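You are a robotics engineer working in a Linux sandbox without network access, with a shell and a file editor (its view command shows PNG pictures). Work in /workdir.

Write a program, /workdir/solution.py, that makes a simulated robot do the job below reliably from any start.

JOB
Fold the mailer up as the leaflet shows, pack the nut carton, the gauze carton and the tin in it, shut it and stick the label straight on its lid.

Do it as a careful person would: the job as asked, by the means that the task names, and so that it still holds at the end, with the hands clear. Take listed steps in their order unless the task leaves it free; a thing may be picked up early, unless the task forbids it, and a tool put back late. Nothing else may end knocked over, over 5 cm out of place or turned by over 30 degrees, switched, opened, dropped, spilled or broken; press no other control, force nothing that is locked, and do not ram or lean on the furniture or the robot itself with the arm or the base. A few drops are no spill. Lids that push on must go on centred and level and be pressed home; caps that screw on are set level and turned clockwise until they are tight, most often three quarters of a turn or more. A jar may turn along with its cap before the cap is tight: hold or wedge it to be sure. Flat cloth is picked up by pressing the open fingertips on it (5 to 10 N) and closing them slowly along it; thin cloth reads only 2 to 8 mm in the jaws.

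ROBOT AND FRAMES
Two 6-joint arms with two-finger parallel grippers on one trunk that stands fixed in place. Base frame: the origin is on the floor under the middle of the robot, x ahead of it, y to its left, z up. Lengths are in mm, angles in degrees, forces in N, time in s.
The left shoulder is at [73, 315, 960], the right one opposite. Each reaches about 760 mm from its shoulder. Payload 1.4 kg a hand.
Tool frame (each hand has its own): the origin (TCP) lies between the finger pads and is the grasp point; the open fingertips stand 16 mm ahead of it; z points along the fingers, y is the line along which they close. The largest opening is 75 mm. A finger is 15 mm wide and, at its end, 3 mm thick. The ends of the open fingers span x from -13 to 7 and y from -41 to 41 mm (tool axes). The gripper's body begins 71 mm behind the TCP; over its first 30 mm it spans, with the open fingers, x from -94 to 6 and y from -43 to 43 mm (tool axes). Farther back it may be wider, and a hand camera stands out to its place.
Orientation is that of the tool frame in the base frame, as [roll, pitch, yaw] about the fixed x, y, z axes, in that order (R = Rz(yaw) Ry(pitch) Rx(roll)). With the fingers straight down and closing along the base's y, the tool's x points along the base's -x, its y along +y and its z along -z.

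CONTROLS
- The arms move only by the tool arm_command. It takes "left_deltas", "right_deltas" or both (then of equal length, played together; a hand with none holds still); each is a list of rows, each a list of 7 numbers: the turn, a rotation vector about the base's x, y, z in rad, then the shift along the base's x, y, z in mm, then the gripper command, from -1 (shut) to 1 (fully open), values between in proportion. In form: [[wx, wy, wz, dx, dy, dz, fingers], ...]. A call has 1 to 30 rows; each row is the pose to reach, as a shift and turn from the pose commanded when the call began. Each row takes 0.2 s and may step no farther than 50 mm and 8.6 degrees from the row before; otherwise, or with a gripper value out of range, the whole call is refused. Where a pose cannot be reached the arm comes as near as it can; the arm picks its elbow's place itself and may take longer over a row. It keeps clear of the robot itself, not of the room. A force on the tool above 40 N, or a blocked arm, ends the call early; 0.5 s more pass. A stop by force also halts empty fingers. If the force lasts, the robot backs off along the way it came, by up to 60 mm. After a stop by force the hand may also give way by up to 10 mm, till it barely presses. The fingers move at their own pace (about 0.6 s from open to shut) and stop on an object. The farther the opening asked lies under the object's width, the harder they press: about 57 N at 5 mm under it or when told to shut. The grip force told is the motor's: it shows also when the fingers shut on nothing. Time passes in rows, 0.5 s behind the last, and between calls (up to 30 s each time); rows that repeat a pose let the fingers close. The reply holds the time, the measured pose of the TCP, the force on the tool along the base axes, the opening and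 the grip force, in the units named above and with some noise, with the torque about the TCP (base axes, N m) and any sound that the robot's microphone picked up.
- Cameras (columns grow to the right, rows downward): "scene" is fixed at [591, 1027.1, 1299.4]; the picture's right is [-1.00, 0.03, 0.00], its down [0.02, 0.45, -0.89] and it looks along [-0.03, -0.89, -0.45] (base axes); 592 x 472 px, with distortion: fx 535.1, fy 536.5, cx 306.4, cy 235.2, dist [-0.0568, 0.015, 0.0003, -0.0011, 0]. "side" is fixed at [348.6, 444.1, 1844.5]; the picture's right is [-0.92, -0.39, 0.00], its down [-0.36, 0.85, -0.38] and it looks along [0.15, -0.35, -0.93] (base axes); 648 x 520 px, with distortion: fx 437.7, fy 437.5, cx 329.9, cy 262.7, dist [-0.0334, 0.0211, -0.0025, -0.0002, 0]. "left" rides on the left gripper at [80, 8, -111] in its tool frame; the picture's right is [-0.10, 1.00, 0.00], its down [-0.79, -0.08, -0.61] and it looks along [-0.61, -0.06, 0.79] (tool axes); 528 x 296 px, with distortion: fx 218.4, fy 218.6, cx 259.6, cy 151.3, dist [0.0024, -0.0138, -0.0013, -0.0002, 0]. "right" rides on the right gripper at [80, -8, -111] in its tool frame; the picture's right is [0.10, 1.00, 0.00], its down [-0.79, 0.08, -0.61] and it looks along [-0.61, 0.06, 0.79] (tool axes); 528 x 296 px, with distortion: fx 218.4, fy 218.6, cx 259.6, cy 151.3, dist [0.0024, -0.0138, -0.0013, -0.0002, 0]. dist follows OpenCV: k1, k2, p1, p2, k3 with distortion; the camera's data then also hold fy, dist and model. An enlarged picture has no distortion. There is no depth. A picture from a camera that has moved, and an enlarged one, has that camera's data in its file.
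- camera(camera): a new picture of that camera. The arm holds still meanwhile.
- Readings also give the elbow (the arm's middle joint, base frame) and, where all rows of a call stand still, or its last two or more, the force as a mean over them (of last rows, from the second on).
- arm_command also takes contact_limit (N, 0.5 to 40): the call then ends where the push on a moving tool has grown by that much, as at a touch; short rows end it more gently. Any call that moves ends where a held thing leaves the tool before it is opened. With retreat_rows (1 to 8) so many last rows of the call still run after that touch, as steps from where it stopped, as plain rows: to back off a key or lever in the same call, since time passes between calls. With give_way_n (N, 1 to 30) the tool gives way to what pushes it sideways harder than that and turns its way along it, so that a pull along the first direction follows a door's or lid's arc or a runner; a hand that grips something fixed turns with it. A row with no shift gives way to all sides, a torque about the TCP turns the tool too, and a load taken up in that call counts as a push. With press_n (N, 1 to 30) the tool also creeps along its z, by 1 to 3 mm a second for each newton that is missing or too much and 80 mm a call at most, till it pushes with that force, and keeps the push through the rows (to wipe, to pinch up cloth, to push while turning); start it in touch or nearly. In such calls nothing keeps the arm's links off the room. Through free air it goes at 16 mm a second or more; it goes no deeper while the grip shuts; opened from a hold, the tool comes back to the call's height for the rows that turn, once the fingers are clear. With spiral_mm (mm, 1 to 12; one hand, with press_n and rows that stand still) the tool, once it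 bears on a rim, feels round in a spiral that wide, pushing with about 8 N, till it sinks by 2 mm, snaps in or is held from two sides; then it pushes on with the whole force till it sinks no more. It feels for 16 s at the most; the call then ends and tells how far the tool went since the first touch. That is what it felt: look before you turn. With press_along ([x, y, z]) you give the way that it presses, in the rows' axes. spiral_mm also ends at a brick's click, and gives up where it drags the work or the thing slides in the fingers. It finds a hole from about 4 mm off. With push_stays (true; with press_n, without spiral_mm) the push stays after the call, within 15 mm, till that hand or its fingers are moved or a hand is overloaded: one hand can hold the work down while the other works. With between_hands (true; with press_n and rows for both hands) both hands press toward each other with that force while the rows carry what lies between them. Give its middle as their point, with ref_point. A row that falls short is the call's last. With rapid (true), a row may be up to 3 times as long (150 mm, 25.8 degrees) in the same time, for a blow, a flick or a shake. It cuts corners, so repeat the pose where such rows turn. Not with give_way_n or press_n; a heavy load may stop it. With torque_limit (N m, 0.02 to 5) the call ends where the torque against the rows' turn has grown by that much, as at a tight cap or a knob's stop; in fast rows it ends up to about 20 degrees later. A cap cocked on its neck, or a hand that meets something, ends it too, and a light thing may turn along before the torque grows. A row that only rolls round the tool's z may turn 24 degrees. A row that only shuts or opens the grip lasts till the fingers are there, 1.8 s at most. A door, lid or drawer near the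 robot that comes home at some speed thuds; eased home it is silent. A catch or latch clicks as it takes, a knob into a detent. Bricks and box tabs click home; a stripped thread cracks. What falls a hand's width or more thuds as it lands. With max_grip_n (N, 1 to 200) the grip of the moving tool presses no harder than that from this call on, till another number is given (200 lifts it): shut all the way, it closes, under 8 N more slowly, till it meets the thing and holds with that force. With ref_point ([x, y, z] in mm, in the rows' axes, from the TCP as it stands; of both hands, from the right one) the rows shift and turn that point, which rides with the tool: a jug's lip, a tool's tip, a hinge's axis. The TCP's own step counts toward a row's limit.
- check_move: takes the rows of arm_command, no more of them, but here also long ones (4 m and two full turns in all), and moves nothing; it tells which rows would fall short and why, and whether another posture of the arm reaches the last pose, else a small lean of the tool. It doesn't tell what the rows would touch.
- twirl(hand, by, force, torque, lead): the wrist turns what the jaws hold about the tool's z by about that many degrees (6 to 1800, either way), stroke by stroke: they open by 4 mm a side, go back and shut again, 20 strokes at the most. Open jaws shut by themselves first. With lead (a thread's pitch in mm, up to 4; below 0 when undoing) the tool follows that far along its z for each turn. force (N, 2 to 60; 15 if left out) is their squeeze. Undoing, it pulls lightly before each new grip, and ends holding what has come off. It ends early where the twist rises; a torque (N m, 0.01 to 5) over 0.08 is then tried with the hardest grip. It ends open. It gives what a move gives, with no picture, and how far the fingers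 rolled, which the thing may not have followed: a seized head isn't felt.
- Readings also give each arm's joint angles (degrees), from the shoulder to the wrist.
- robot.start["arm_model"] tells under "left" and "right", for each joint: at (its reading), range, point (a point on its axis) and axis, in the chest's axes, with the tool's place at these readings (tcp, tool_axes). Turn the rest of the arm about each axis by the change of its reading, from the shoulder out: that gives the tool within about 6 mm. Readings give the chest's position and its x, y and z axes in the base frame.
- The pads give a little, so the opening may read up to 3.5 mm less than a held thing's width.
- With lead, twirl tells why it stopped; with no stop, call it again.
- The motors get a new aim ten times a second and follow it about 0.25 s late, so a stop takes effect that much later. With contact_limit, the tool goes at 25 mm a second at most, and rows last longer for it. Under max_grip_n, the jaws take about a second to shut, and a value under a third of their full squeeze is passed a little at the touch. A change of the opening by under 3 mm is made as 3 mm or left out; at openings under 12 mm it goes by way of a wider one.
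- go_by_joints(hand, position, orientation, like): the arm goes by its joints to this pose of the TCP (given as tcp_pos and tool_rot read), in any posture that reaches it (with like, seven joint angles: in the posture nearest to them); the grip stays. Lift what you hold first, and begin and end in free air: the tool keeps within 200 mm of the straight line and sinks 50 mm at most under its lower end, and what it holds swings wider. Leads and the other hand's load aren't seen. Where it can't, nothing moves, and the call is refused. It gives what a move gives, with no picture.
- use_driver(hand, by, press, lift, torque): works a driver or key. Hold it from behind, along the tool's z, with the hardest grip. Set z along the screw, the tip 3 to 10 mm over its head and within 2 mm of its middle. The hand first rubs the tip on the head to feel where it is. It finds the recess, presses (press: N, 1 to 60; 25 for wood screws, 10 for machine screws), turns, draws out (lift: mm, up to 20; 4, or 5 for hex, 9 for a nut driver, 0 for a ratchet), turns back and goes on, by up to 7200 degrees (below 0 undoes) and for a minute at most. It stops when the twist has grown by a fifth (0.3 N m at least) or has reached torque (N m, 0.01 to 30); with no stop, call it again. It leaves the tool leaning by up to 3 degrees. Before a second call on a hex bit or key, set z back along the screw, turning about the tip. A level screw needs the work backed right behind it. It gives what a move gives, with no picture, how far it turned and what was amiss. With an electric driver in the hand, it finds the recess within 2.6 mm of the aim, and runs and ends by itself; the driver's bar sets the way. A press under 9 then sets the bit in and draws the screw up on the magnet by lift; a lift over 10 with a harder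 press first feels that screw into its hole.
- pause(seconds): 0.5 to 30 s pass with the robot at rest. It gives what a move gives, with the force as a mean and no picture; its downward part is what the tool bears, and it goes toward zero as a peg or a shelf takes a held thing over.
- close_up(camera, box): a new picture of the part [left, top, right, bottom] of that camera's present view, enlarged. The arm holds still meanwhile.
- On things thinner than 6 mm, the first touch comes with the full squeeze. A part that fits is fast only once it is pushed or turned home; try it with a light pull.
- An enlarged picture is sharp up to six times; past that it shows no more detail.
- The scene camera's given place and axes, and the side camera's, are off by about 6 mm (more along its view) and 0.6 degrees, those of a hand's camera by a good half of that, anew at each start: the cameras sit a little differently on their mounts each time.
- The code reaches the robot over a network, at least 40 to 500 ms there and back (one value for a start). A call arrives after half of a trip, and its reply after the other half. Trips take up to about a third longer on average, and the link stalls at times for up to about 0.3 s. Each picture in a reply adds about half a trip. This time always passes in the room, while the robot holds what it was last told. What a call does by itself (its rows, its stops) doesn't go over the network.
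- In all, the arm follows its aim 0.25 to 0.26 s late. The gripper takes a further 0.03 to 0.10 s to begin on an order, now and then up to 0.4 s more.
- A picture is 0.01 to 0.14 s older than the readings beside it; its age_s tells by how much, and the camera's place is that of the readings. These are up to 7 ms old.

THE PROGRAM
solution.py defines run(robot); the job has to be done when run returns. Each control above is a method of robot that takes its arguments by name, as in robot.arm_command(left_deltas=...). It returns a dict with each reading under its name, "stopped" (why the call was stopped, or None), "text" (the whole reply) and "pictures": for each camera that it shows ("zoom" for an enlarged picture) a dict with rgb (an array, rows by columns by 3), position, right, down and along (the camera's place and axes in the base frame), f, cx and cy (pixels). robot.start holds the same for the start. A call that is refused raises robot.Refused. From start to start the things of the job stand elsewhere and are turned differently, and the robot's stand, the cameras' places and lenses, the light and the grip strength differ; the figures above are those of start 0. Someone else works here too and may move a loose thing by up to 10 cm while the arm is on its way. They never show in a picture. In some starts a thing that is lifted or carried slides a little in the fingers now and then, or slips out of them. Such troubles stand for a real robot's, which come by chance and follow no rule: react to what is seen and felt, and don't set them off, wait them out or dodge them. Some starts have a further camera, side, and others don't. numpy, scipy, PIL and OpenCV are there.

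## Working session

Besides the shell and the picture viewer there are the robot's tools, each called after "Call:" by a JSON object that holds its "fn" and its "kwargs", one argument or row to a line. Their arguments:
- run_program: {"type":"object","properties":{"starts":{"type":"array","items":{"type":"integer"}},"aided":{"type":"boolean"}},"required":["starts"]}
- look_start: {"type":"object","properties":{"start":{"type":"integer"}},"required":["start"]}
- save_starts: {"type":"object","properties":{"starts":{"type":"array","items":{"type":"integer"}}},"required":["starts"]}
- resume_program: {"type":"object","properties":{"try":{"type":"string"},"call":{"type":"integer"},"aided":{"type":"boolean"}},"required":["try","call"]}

Start 0 reads:
time_s: 0.0
left_tcp_pos: [251.9, 589.1, 954.4]
left_tool_rot: [179.2, 0.0, -179.5]
left_ft_force: [0.0, -0.8, -0.6]
left_torque: [0.02, 0.02, -0.04]
left_finger_gap: 75.1
left_finger_force: 0.1
left_joint angles: [-50.6, 22.0, 0.0, 84.1, 73.4, 90.5, -50.1]
left_elbow: [135.0, 391.9, 1205.1]
right_tcp_pos: [267.7, -57.4, 954.5]
right_tool_rot: [-179.6, 0.6, -179.3]
right_ft_force: [-0.2, 0.3, -0.3]
right_torque: [0.01, 0.0, -0.01]
right_finger_gap: 75.1
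right_finger_force: 0.1
right_joint angles: [44.3, 17.1, 0.0, 90.5, 72.2, 90.7, 43.7]
right_elbow: [130.0, -231.9, 1212.3]
chest position: [-0.1, 0.0, 960.0]
chest axes: [[1.0, 0.0, 0.0], [0.0, 1.0, 0.0], [0.0, 0.0, 1.0]]
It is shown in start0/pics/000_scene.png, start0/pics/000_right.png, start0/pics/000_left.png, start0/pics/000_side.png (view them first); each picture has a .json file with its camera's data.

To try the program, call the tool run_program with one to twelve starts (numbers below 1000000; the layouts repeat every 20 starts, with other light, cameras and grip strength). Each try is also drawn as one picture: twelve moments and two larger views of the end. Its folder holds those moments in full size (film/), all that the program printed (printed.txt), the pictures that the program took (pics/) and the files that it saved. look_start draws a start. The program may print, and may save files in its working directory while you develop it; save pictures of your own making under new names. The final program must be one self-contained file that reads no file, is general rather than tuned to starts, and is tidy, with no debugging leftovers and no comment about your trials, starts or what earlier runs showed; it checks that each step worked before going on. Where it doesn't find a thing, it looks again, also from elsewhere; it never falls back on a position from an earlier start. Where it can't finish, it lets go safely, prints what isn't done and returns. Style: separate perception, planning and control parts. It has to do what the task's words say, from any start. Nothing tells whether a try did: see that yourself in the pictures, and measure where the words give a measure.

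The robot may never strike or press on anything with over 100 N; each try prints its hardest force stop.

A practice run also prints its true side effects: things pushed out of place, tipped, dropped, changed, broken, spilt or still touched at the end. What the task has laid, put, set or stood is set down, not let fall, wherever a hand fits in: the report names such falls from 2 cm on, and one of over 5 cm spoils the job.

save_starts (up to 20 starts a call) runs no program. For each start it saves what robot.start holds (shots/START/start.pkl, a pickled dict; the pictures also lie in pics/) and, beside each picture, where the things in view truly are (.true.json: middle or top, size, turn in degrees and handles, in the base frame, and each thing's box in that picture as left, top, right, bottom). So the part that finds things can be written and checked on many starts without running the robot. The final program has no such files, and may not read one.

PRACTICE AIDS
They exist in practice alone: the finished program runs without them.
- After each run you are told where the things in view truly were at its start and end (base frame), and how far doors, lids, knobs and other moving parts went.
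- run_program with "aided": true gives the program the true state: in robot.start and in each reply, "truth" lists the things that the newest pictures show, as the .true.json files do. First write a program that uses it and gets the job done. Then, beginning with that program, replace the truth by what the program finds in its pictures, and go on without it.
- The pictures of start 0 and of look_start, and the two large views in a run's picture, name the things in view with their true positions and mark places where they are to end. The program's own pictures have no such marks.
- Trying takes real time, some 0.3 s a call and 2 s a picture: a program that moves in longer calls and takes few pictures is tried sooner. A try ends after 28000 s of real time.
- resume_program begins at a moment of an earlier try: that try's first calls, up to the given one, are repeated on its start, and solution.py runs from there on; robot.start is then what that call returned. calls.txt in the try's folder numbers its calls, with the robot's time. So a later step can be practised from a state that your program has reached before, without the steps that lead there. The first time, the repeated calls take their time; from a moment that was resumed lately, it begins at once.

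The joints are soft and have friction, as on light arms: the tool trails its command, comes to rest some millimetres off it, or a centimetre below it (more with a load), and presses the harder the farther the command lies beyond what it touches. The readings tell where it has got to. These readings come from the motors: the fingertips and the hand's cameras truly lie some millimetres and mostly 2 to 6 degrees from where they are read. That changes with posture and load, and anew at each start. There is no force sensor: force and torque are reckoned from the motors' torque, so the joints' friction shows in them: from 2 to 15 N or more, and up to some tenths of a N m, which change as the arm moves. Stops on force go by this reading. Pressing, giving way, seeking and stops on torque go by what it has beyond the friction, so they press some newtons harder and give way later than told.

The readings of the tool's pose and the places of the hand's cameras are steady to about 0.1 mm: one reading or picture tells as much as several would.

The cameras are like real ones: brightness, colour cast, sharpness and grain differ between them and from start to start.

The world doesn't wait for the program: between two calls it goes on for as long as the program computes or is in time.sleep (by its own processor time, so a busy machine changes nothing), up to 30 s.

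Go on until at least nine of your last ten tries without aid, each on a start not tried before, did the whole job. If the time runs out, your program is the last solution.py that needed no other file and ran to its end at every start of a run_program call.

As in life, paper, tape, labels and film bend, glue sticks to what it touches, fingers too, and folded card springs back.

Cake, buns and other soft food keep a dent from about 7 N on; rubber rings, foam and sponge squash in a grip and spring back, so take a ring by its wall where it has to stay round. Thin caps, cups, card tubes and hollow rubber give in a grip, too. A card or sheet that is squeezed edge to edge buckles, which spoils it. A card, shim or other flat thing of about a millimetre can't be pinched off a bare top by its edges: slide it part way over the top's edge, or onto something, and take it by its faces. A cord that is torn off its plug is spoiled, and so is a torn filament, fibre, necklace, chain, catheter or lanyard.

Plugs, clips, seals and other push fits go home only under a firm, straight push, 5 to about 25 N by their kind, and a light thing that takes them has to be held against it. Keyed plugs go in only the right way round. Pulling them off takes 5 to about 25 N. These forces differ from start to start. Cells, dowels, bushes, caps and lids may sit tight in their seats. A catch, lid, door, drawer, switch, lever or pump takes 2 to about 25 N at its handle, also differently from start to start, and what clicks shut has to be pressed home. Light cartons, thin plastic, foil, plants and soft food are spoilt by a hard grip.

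```bash
cd /workdir && ls -laR . | head -50 && cat start0/pics/*.json
```

```text
.:
total 16
drwxr-xr-x  4 agent agent 4096 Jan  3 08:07 .
drwxr-xr-x 22 root  root  4096 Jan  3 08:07 ..
drwxr-xr-x  2 agent agent 4096 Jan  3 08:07 pics
drwxr-xr-x  3 agent agent 4096 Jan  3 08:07 start0

./pics:
total 8
drwxr-xr-x 2 agent agent 4096 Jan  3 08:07 .
drwxr-xr-x 4 agent agent 4096 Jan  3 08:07 ..

./start0:
total 12
drwxr-xr-x 3 agent agent 4096 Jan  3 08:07 .
drwxr-xr-x 4 agent agent 4096 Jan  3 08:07 ..
drwxr-xr-x 2 agent agent 4096 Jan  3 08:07 pics

./start0/pics:
total 1304
drwxr-xr-x 2 agent agent   4096 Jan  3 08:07 .
drwxr-xr-x 3 agent agent   4096 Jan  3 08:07 ..
-rw-r--r-- 1 agent agent    274 Jan  1  1970 000_left.json
-rw-r--r-- 1 agent agent 221262 Jan  1  1970 000_left.png
-rw-r--r-- 1 agent agent    276 Jan  1  1970 000_right.json
-rw-r--r-- 1 agent agent 253393 Jan  1  1970 000_right.png
-rw-r--r-- 1 agent agent    275 Jan  1  1970 000_scene.json
-rw-r--r-- 1 agent agent 365452 Jan  1  1970 000_scene.png
-rw-r--r-- 1 agent agent    277 Jan  1  1970 000_side.json
-rw-r--r-- 1 agent agent 459820 Jan  1  1970 000_side.png
{"position": [171.2, 593.7, 1064.8], "right": [0.0889, 0.996, 0.0144], "down": [0.7881, -0.0792, 0.6104], "along": [0.6091, -0.043, -0.792], "f": 218.4, "cx": 259.6, "cy": 151.3, "fy": 218.6, "dist": [0.0024, -0.0138, -0.0013, -0.0002, 0], "model": "radial", "age_s": 0.019}{"position": [186.9, -65.8, 1065.1], "right": [-0.1088, 0.994, -0.0071], "down": [0.7797, 0.0897, 0.6198], "along": [0.6167, 0.0619, -0.7847], "f": 218.4, "cx": 259.6, "cy": 151.3, "fy": 218.6, "dist": [0.0024, -0.0138, -0.0013, -0.0002, 0], "model": "radial", "age_s": 0.023}{"position": [591.0, 1027.1, 1299.4], "right": [-0.9994, 0.0344, 0.0], "down": [0.0156, 0.4534, -0.8912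], "along": [-0.0307, -0.8906, -0.4537], "f": 535.1, "cx": 306.4, "cy": 235.2, "fy": 536.5, "dist": [-0.0568, 0.015, 0.0003, -0.0011, 0], "model": "radial", "age_s": 0.084}{"position": [348.6, 444.1, 1844.5], "right": [-0.9202, -0.3915, 0.0], "down": [-0.3626, 0.8522, -0.3773], "along": [0.1477, -0.3472, -0.9261], "f": 437.7, "cx": 329.9, "cy": 262.7, "fy": 437.5, "dist": [-0.0334, 0.0211, -0.0025, -0.0002, 0], "model": "radial", "age_s": 0.054}
```

View /workdir/start0/pics/000_scene.png

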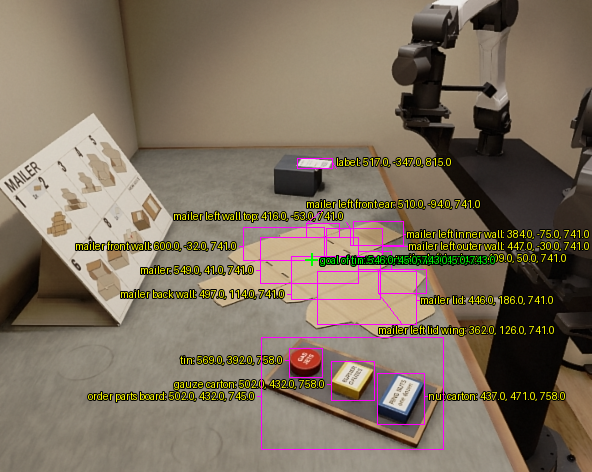

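View /workdir/start0/pics/000_side.png

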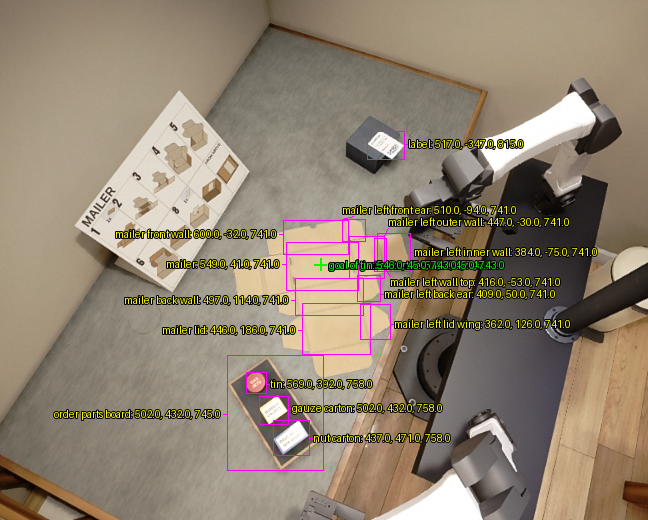

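View /workdir/start0/pics/000_right.png

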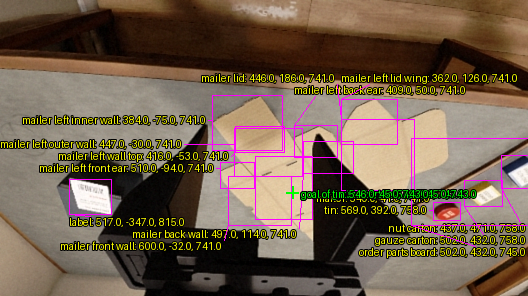

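View /workdir/start0/pics/000_left.png

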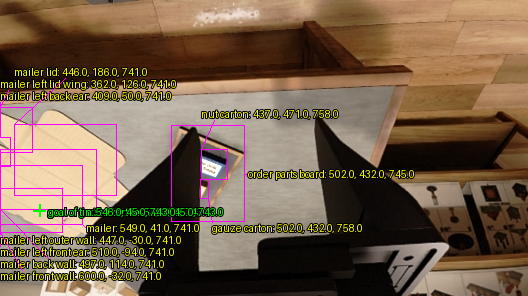

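Call:
{"fn": "save_starts", "kwargs": {
  "starts": [0,1,2,3,4,5,6,7,8,9,10,11,12,13,14,15,16,17,18,19]
}}

```text
shots/0: start.pkl, pics/000_scene.true.json, pics/000_right.true.json, pics/000_left.true.json, pics/000_side.true.json
shots/1: start.pkl, pics/000_scene.true.json, pics/000_right.true.json, pics/000_left.true.json, pics/000_side.true.json
shots/2: start.pkl, pics/000_scene.true.json, pics/000_right.true.json, pics/000_left.true.json, pics/000_side.true.json
shots/3: start.pkl, pics/000_scene.true.json, pics/000_right.true.json, pics/000_left.true.json, pics/000_side.true.json
shots/4: start.pkl, pics/000_scene.true.json, pics/000_right.true.json, pics/000_left.true.json, pics/000_side.true.json
shots/5: start.pkl, pics/000_scene.true.json, pics/000_right.true.json, pics/000_left.true.json, pics/000_side.true.json
shots/6: start.pkl, pics/000_scene.true.json, pics/000_right.true.json, pics/000_left.true.json, pics/000_side.true.json
shots/7: start.pkl, pics/000_scene.true.json, pics/000_right.true.json, pics/000_left.true.json, pics/000_side.true.json
shots/8: start.pkl, pics/000_scene.true.json, pics/000_right.true.json, pics/000_left.true.json, pics/000_side.true.json
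shots/9: start.pkl, pics/000_scene.true.json, pics/000_right.true.json, pics/000_left.true.json, pics/000_side.true.json
shots/10: start.pkl, pics/000_scene.true.json, pics/000_right.true.json, pics/000_left.true.json, pics/000_side.true.json
shots/11: start.pkl, pics/000_scene.true.json, pics/000_right.true.json, pics/000_left.true.json, pics/000_side.true.json
shots/12: start.pkl, pics/000_scene.true.json, pics/000_right.true.json, pics/000_left.true.json, pics/000_side.true.json
shots/13: start.pkl, pics/000_scene.true.json, pics/000_right.true.json, pics/000_left.true.json, pics/000_side.true.json
shots/14: start.pkl, pics/000_scene.true.json, pics/000_right.true.json, pics/000_left.true.json, pics/000_side.true.json
shots/15: start.pkl, pics/000_scene.true.json, pics/000_right.true.json, pics/000_left.true.json, pics/000_side.true.json
shots/16: start.pkl, pics/000_scene.true.json, pics/000_right.true.json, pics/000_left.true.json, pics/000_side.true.json
shots/17: start.pkl, pics/000_scene.true.json, pics/000_right.true.json, pics/000_left.true.json, pics/000_side.true.json
shots/18: start.pkl, pics/000_scene.true.json, pics/000_right.true.json, pics/000_left.true.json, pics/000_side.true.json
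shots/19: start.pkl, pics/000_scene.true.json, pics/000_right.true.json, pics/000_left.true.json, pics/000_side.true.json
```

```bash
cd /workdir && cat > solution.py <<'EOF'
import numpy as np
def run(robot):
    print(robot.start.keys())
    print(robot.start['arm_model'])
    print(robot.start['text'])
    r=robot.close_up(camera='scene',box=[0,105,180,330])
    print(r['text']); print({k:v for k,v in r['pictures']['zoom'].items() if k!='rgb'}, r['pictures']['zoom']['rgb'].shape)
    r=robot.close_up(camera='side',box=[70,85,255,300])
    r=robot.close_up(camera='side',box=[225,205,420,385])
    r=robot.close_up(camera='side',box=[335,105,420,185])
    r=robot.close_up(camera='scene',box=[260,135,350,205])
    r=robot.close_up(camera='scene',box=[190,200,450,345])
    r=robot.close_up(camera='scene',box=[255,325,450,455])
    for b in ([0,110,110,210],[20,170,130,270],[50,230,160,330],[70,140,175,260]):
        robot.close_up(camera='scene',box=b)
EOF
nproc; free -g; python3 -c "import cv2,scipy,numpy;print(cv2.__version__,scipy.__version__,numpy.__version__)"; pip list 2>/dev/null
```

```text
2
               total        used        free      shared  buff/cache   available
Mem:               3           0           3           0           0           3
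Swap:              0           0           0
4.12.0 1.16.1 2.3.5
```

Call:
{"fn": "run_program", "kwargs": {
  "starts": [0],
  "aided": true
}}

```text
start 0: the program ran to its end; ended at 4 s after 11 calls; force stops 0; side effects: none; picture: runs/002_start0/film.png
truly, at the start (base frame, mm): mailer middle [549.0, 41.0, 741.0], turned 35.0 degrees; nut carton middle [437.0, 471.0, 758.0], turned -121.0 degrees; mailer inside top [546.0, 45.0, 743.0], turned 35.0 degrees; gauze carton middle [502.0, 432.0, 758.0], turned -121.0 degrees; tin middle [569.0, 392.0, 758.0], turned -121.0 degrees; label middle [517.0, -347.0, 815.0], turned -104.0 degrees; mailer left inner wall middle [384.0, -75.0, 741.0], turned to 0.0 degrees (shut 90.0, open 0.0); mailer left wall top middle [416.0, -53.0, 741.0], turned to 0.0 degrees (shut 90.0, open 0.0); mailer left back ear middle [409.0, 50.0, 741.0], turned to 0.0 degrees (shut 90.0, open 0.0); mailer left outer wall middle [447.0, -30.0, 741.0], turned to -0.0 degrees (shut 90.0, open 0.0); mailer left lid wing middle [362.0, 126.0, 741.0], turned to 0.0 degrees (shut 90.0, open 0.0); mailer left front ear middle [510.0, -94.0, 741.0], turned to -0.0 degrees (shut 90.0, open 0.0); mailer back wall middle [497.0, 114.0, 741.0], turned to -0.0 degrees (shut 90.0, open 0.0); order parts board middle [502.0, 432.0, 745.0], turned -121.0 degrees; mailer lid middle [446.0, 186.0, 741.0], turned to -0.0 degrees (shut 90.0, open 0.0); mailer front wall middle [600.0, -32.0, 741.0], turned to 0.0 degrees (shut 90.0, open 0.0)
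truly, at the end (base frame, mm): mailer middle [549.0, 41.0, 741.0], turned 35.0 degrees; nut carton middle [437.0, 471.0, 758.0], turned -121.0 degrees; mailer inside top [546.0, 45.0, 743.0], turned 35.0 degrees; gauze carton middle [502.0, 432.0, 758.0], turned -121.0 degrees; tin middle [569.0, 392.0, 758.0], turned -121.0 degrees; label middle [517.0, -347.0, 815.0], turned -104.0 degrees; mailer left inner wall middle [384.0, -75.0, 741.0], turned to 0.0 degrees (shut 90.0, open 0.0); mailer left wall top middle [416.0, -53.0, 741.0], turned to 0.0 degrees (shut 90.0, open 0.0); mailer left back ear middle [409.0, 50.0, 741.0], turned to 0.0 degrees (shut 90.0, open 0.0); mailer left outer wall middle [447.0, -30.0, 741.0], turned to -0.0 degrees (shut 90.0, open 0.0); mailer left lid wing middle [362.0, 126.0, 741.0], turned to 0.0 degrees (shut 90.0, open 0.0); mailer left front ear middle [510.0, -94.0, 741.0], turned to -0.0 degrees (shut 90.0, open 0.0); mailer back wall middle [497.0, 114.0, 741.0], turned to -0.0 degrees (shut 90.0, open 0.0); order parts board middle [502.0, 432.0, 745.0], turned -121.0 degrees; mailer lid middle [446.0, 186.0, 741.0], turned to -0.0 degrees (shut 90.0, open 0.0); mailer front wall middle [600.0, -32.0, 741.0], turned to 0.0 degrees (shut 90.0, open 0.0)
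truly, parts that move: mailer left inner wall turns from 90 (shut) to 0 (open) degrees: 0 at the start, 0 to 0 on the way, 0 at the end; mailer left wall top turns from 90 (shut) to 0 (open) degrees: 0 at the start, 0 to 0 on the way, 0 at the end; mailer left back ear turns from 90 (shut) to 0 (open) degrees: 0 at the start, 0 to 0 on the way, 0 at the end; mailer left outer wall turns from 90 (shut) to 0 (open) degrees: -0 at the start, -0 to -0 on the way, -0 at the end; mailer left lid wing turns from 90 (shut) to 0 (open) degrees: 0 at the start, 0 to 0 on the way, 0 at the end; mailer left front ear turns from 90 (shut) to 0 (open) degrees: -0 at the start, -0 to -0 on the way, -0 at the end; mailer back wall turns from 90 (shut) to 0 (open) degrees: -0 at the start, -0 to -0 on the way, -0 at the end; mailer lid turns from 90 (shut) to 0 (open) degrees: -0 at the start, -0 to -0 on the way, -0 at the end
_force', 'right_joint angles', 'right_elbow', 'chest position', 'chest axes', 'truth', 'pictures', 'arm_model'])
{'left': {'at': [-50.61, 21.98, 0.0, 84.06, 73.37, 90.5, -50.11], 'range': [[-148.0, 173.0], [-88.0, 118.0], [0.0, 0.0], [2.0, 175.0], [-88.0, 88.0], [2.0, 178.0], [-118.0, 118.0]], 'point': [[60.0, 300.0, -40.9], [72.7, 315.4, 0.0], [72.7, 315.4, 0.0], [135.4, 391.8, 244.8], [295.4, 586.6, 234.8], [320.9, 617.7, 161.2], [295.8, 587.7, 125.5]], 'axis': [[0.0, 0.0, -1.0], [-0.7728, 0.6346, 0.0], [0.0, 0.0, 0.0], [-0.7728, 0.6346, 0.0], [-0.7728, 0.6346, 0.0], [0.6346, 0.7728, 0.0102], [0.0003, -0.0134, 0.9999]], 'slides': [False, False, False, False, False, False, False], 'tcp': [251.8, 589.0, -5.5], 'tool_axes': [[-1.0, -0.0088, 0.0001], [-0.0088, 0.9999, 0.0134], [-0.0003, 0.0134, -0.9999]]}, 'right': {'at': [44.35, 17.07, 0.0, 90.55, 72.21, 90.74, 43.69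], 'range': [[-148.0, 173.0], [-88.0, 118.0], [0.0, 0.0], [2.0, 175.0], [-88.0, 88.0], [2.0, 178.0], [-118.0, 118.0]], 'point': [[60.0, -300.0, -40.9], [74.3, -286.0, 0.0], [74.3, -286.0, 0.0], [129.7, -231.8, 252.4], [309.7, -55.9, 235.4], [338.1, -28.2, 161.5], [310.2, -56.0, 126.1]], 'axis': [[0.0, 0.0, 1.0], [-0.699, 0.7151, 0.0], [0.0, 0.0, 0.0], [-0.699, 0.7151, 0.0], [-0.699, 0.7151, 0.0], [-0.7151, -0.699, -0.0029], [0.0111, -0.0071, -0.9999]], 'slides': [False, False, False, False, False, False, False], 'tcp': [267.7, -57.5, -5.4], 'tool_axes': [[-0.9999, -0.0114, -0.011], [-0.0113, 0.9999, -0.0073], [0.0111, -0.0071, -0.9999]]}}
time_s: 0.0
left_tcp_pos: [251.9, 589.1, 954.4]
left_tool_rot: [179.2, 0.0, -179.5]
left_ft_force: [0.0, -0.8, -0.6]
left_torque: [0.02, 0.02, -0.04]
left_finger_gap: 75.1
left_finger_force: 0.1
left_joint angles: [-50.6, 22.0, 0.0, 84.1, 73.4, 90.5, -50.1]
left_elbow: [135.0, 391.9, 1205.1]
right_tcp_pos: [267.7, -57.4, 954.5]
right_tool_rot: [-179.6, 0.6, -179.3]
right_ft_force: [-0.2, 0.3, -0.3]
right_torque: [0.01, 0.0, -0.01]
right_finger_gap: 75.1
right_finger_force: 0.1
right_joint angles: [44.3, 17.1, 0.0, 90.5, 72.2, 90.7, 43.7]
right_elbow: [130.0, -231.9, 1212.3]
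chest position: [-0.1, 0.0, 960.0]
chest axes: [[1.0, 0.0, 0.0], [0.0, 1.0, 0.0], [0.0, 0.0, 1.0]]
2.08 times; it has an f, cx and cy of its own
{'position': array([ 591. , 1027.1, 1299.4]), 'right': array([-0.9994,  0.0344,  0.    ]), 'down': array([ 0.0156,  0.4534, -0.8912]), 'along': array([-0.0307, -0.8906, -0.4537]), 'f': 1114.3, 'cx': 655.2, 'cy': 275.7, 'age_s': 0.045} (476, 592, 3)
```

```bash
cd /workdir && cat shots/0/pics/000_side.true.json; ls shots/0/pics
```

```text
{"time_s": 0.0, "things": [{"name": "mailer", "centre": [549.0, 41.0, 741.0], "size": [176.0, 108.0, 3.0], "yaw": 35.0, "tilt": 0, "foot_top_z": [740.0, 743.0], "box": [286, 242, 358, 290]}, {"name": "nut carton", "centre": [437.0, 471.0, 758.0], "size": [72.0, 42.0, 17.0], "yaw": -121.0, "tilt": 0, "foot_top_z": [750.0, 767.0], "box": [273, 420, 309, 455]}, {"name": "mailer inside", "top": [546.0, 45.0, 743.0], "size": [132.0, 81.0], "yaw": 35.0}, {"name": "gauze carton", "centre": [502.0, 432.0, 758.0], "size": [52.0, 44.0, 17.0], "yaw": -121.0, "tilt": 0, "foot_top_z": [750.0, 767.0], "box": [259, 396, 288, 424]}, {"name": "tin", "centre": [569.0, 392.0, 758.0], "size": [48.0, 48.0, 17.0], "yaw": -121.0, "tilt": 0, "foot_top_z": [750.0, 767.0], "box": [246, 372, 266, 393]}, {"name": "label", "centre": [517.0, -347.0, 815.0], "size": [60.0, 85.0, 0.0], "yaw": -104.0, "tilt": 0, "foot_top_z": [814.0, 816.0], "box": [367, 131, 404, 159]}, {"name": "mailer left inner wall", "centre": [384.0, -75.0, 741.0], "handles": [[362.0, -91.0, 741.0]], "moves": "turns", "axis": [-0.58, 0.82, 0.0], "pivot": [413.0, -55.0, 741.0], "now": 0.0, "shut_open": [90.0, 0.0], "box": [377, 233, 410, 271]}, {"name": "mailer left wall top", "centre": [416.0, -53.0, 741.0], "moves": "turns", "axis": [-0.58, 0.82, 0.0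], "pivot": [418.0, -51.0, 741.0], "now": 0.0, "shut_open": [90.0, 0.0], "box": [374, 238, 386, 271]}, {"name": "mailer left back ear", "centre": [409.0, 50.0, 741.0], "handles": [[396.0, 37.0, 741.0]], "moves": "turns", "axis": [-0.58, 0.82, 0.0], "pivot": [427.0, 66.0, 741.0], "now": 0.0, "shut_open": [90.0, 0.0], "box": [357, 275, 380, 301]}, {"name": "mailer left outer wall", "centre": [447.0, -30.0, 741.0], "moves": "turns", "axis": [-0.58, 0.82, 0.0], "pivot": [476.0, -10.0, 741.0], "now": -0.0, "shut_open": [90.0, 0.0], "box": [349, 236, 384, 278]}, {"name": "mailer left lid wing", "centre": [362.0, 126.0, 741.0], "handles": [[334.0, 118.0, 741.0]], "moves": "turns", "axis": [-0.58, 0.82, 0.0], "pivot": [384.0, 140.0, 741.0], "now": 0.0, "shut_open": [90.0, 0.0], "box": [360, 304, 390, 339]}, {"name": "mailer left front ear", "centre": [510.0, -94.0, 741.0], "handles": [[494.0, -101.0, 741.0]], "moves": "turns", "axis": [-0.58, 0.82, 0.0], "pivot": [531.0, -81.0, 741.0], "now": -0.0, "shut_open": [90.0, 0.0], "box": [342, 219, 365, 241]}, {"name": "mailer back wall", "centre": [497.0, 114.0, 741.0], "moves": "turns", "axis": [0.82, 0.58, 0.0], "pivot": [517.0, 85.0, 741.0], "now": -0.0, "shut_open": [90.0, 0.0], "box": [295, 278, 363, 315]}, {"name": "order parts board", "centre": [502.0, 432.0, 745.0], "size": [120.0, 240.0, 10.0], "yaw": -121.0, "tilt": 0, "foot_top_z": [740.0, 750.0], "box": [227, 355, 323, 470]}, {"name": "mailer lid", "centre": [446.0, 186.0, 741.0], "moves": "turns", "axis": [0.82, 0.58, 0.0], "pivot": [476.0, 143.0, 741.0], "now": -0.0, "shut_open": [90.0, 0.0], "box": [302, 303, 370, 354]}, {"name": "mailer front wall", "centre": [600.0, -32.0, 741.0], "moves": "turns", "axis": [-0.82, -0.58, 0.0], "pivot": [580.0, -3.0, 741.0], "now": 0.0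, "shut_open": [90.0, 0.0], "box": [283, 220, 348, 254]}]}000_left.json
000_left.png
000_left.true.json
000_right.json
000_right.png
000_right.true.json
000_scene.json
000_scene.png
000_scene.true.json
000_side.json
000_side.png
000_side.true.json
```

```bash
cd /workdir && ls -R runs | head -60; cat runs/002_start0/calls.txt
```

```text
runs:
002_start0

runs/002_start0:
calls.txt
film
film.png
pics
printed.txt
solution.py

runs/002_start0/film:
00_0s.png
01_0s.png
02_0s.png
03_0s.png
04_0s.png
05_0s.png
06_4s.png
07_4s.png
08_4s.png
09_4s.png
10_4s.png
11_4s.png

runs/002_start0/pics:
000_left.json
000_left.png
000_right.json
000_right.png
000_scene.json
000_scene.png
000_side.json
000_side.png
001_zoom.json
001_zoom.png
002_zoom.json
002_zoom.png
003_zoom.json
003_zoom.png
004_zoom.json
004_zoom.png
005_zoom.json
005_zoom.png
006_zoom.json
006_zoom.png
007_zoom.json
007_zoom.png
008_zoom.json
008_zoom.png
009_zoom.json
009_zoom.png
010_zoom.json
010_zoom.png
011_zoom.json
011_zoom.png
1 0.2 s close_up
2 0.5 s close_up
3 0.9 s close_up
4 1.3 s close_up
5 1.7 s close_up
6 2.1 s close_up
7 2.5 s close_up
8 2.9 s close_up
9 3.3 s close_up
10 3.7 s close_up
11 4.1 s close_up
```

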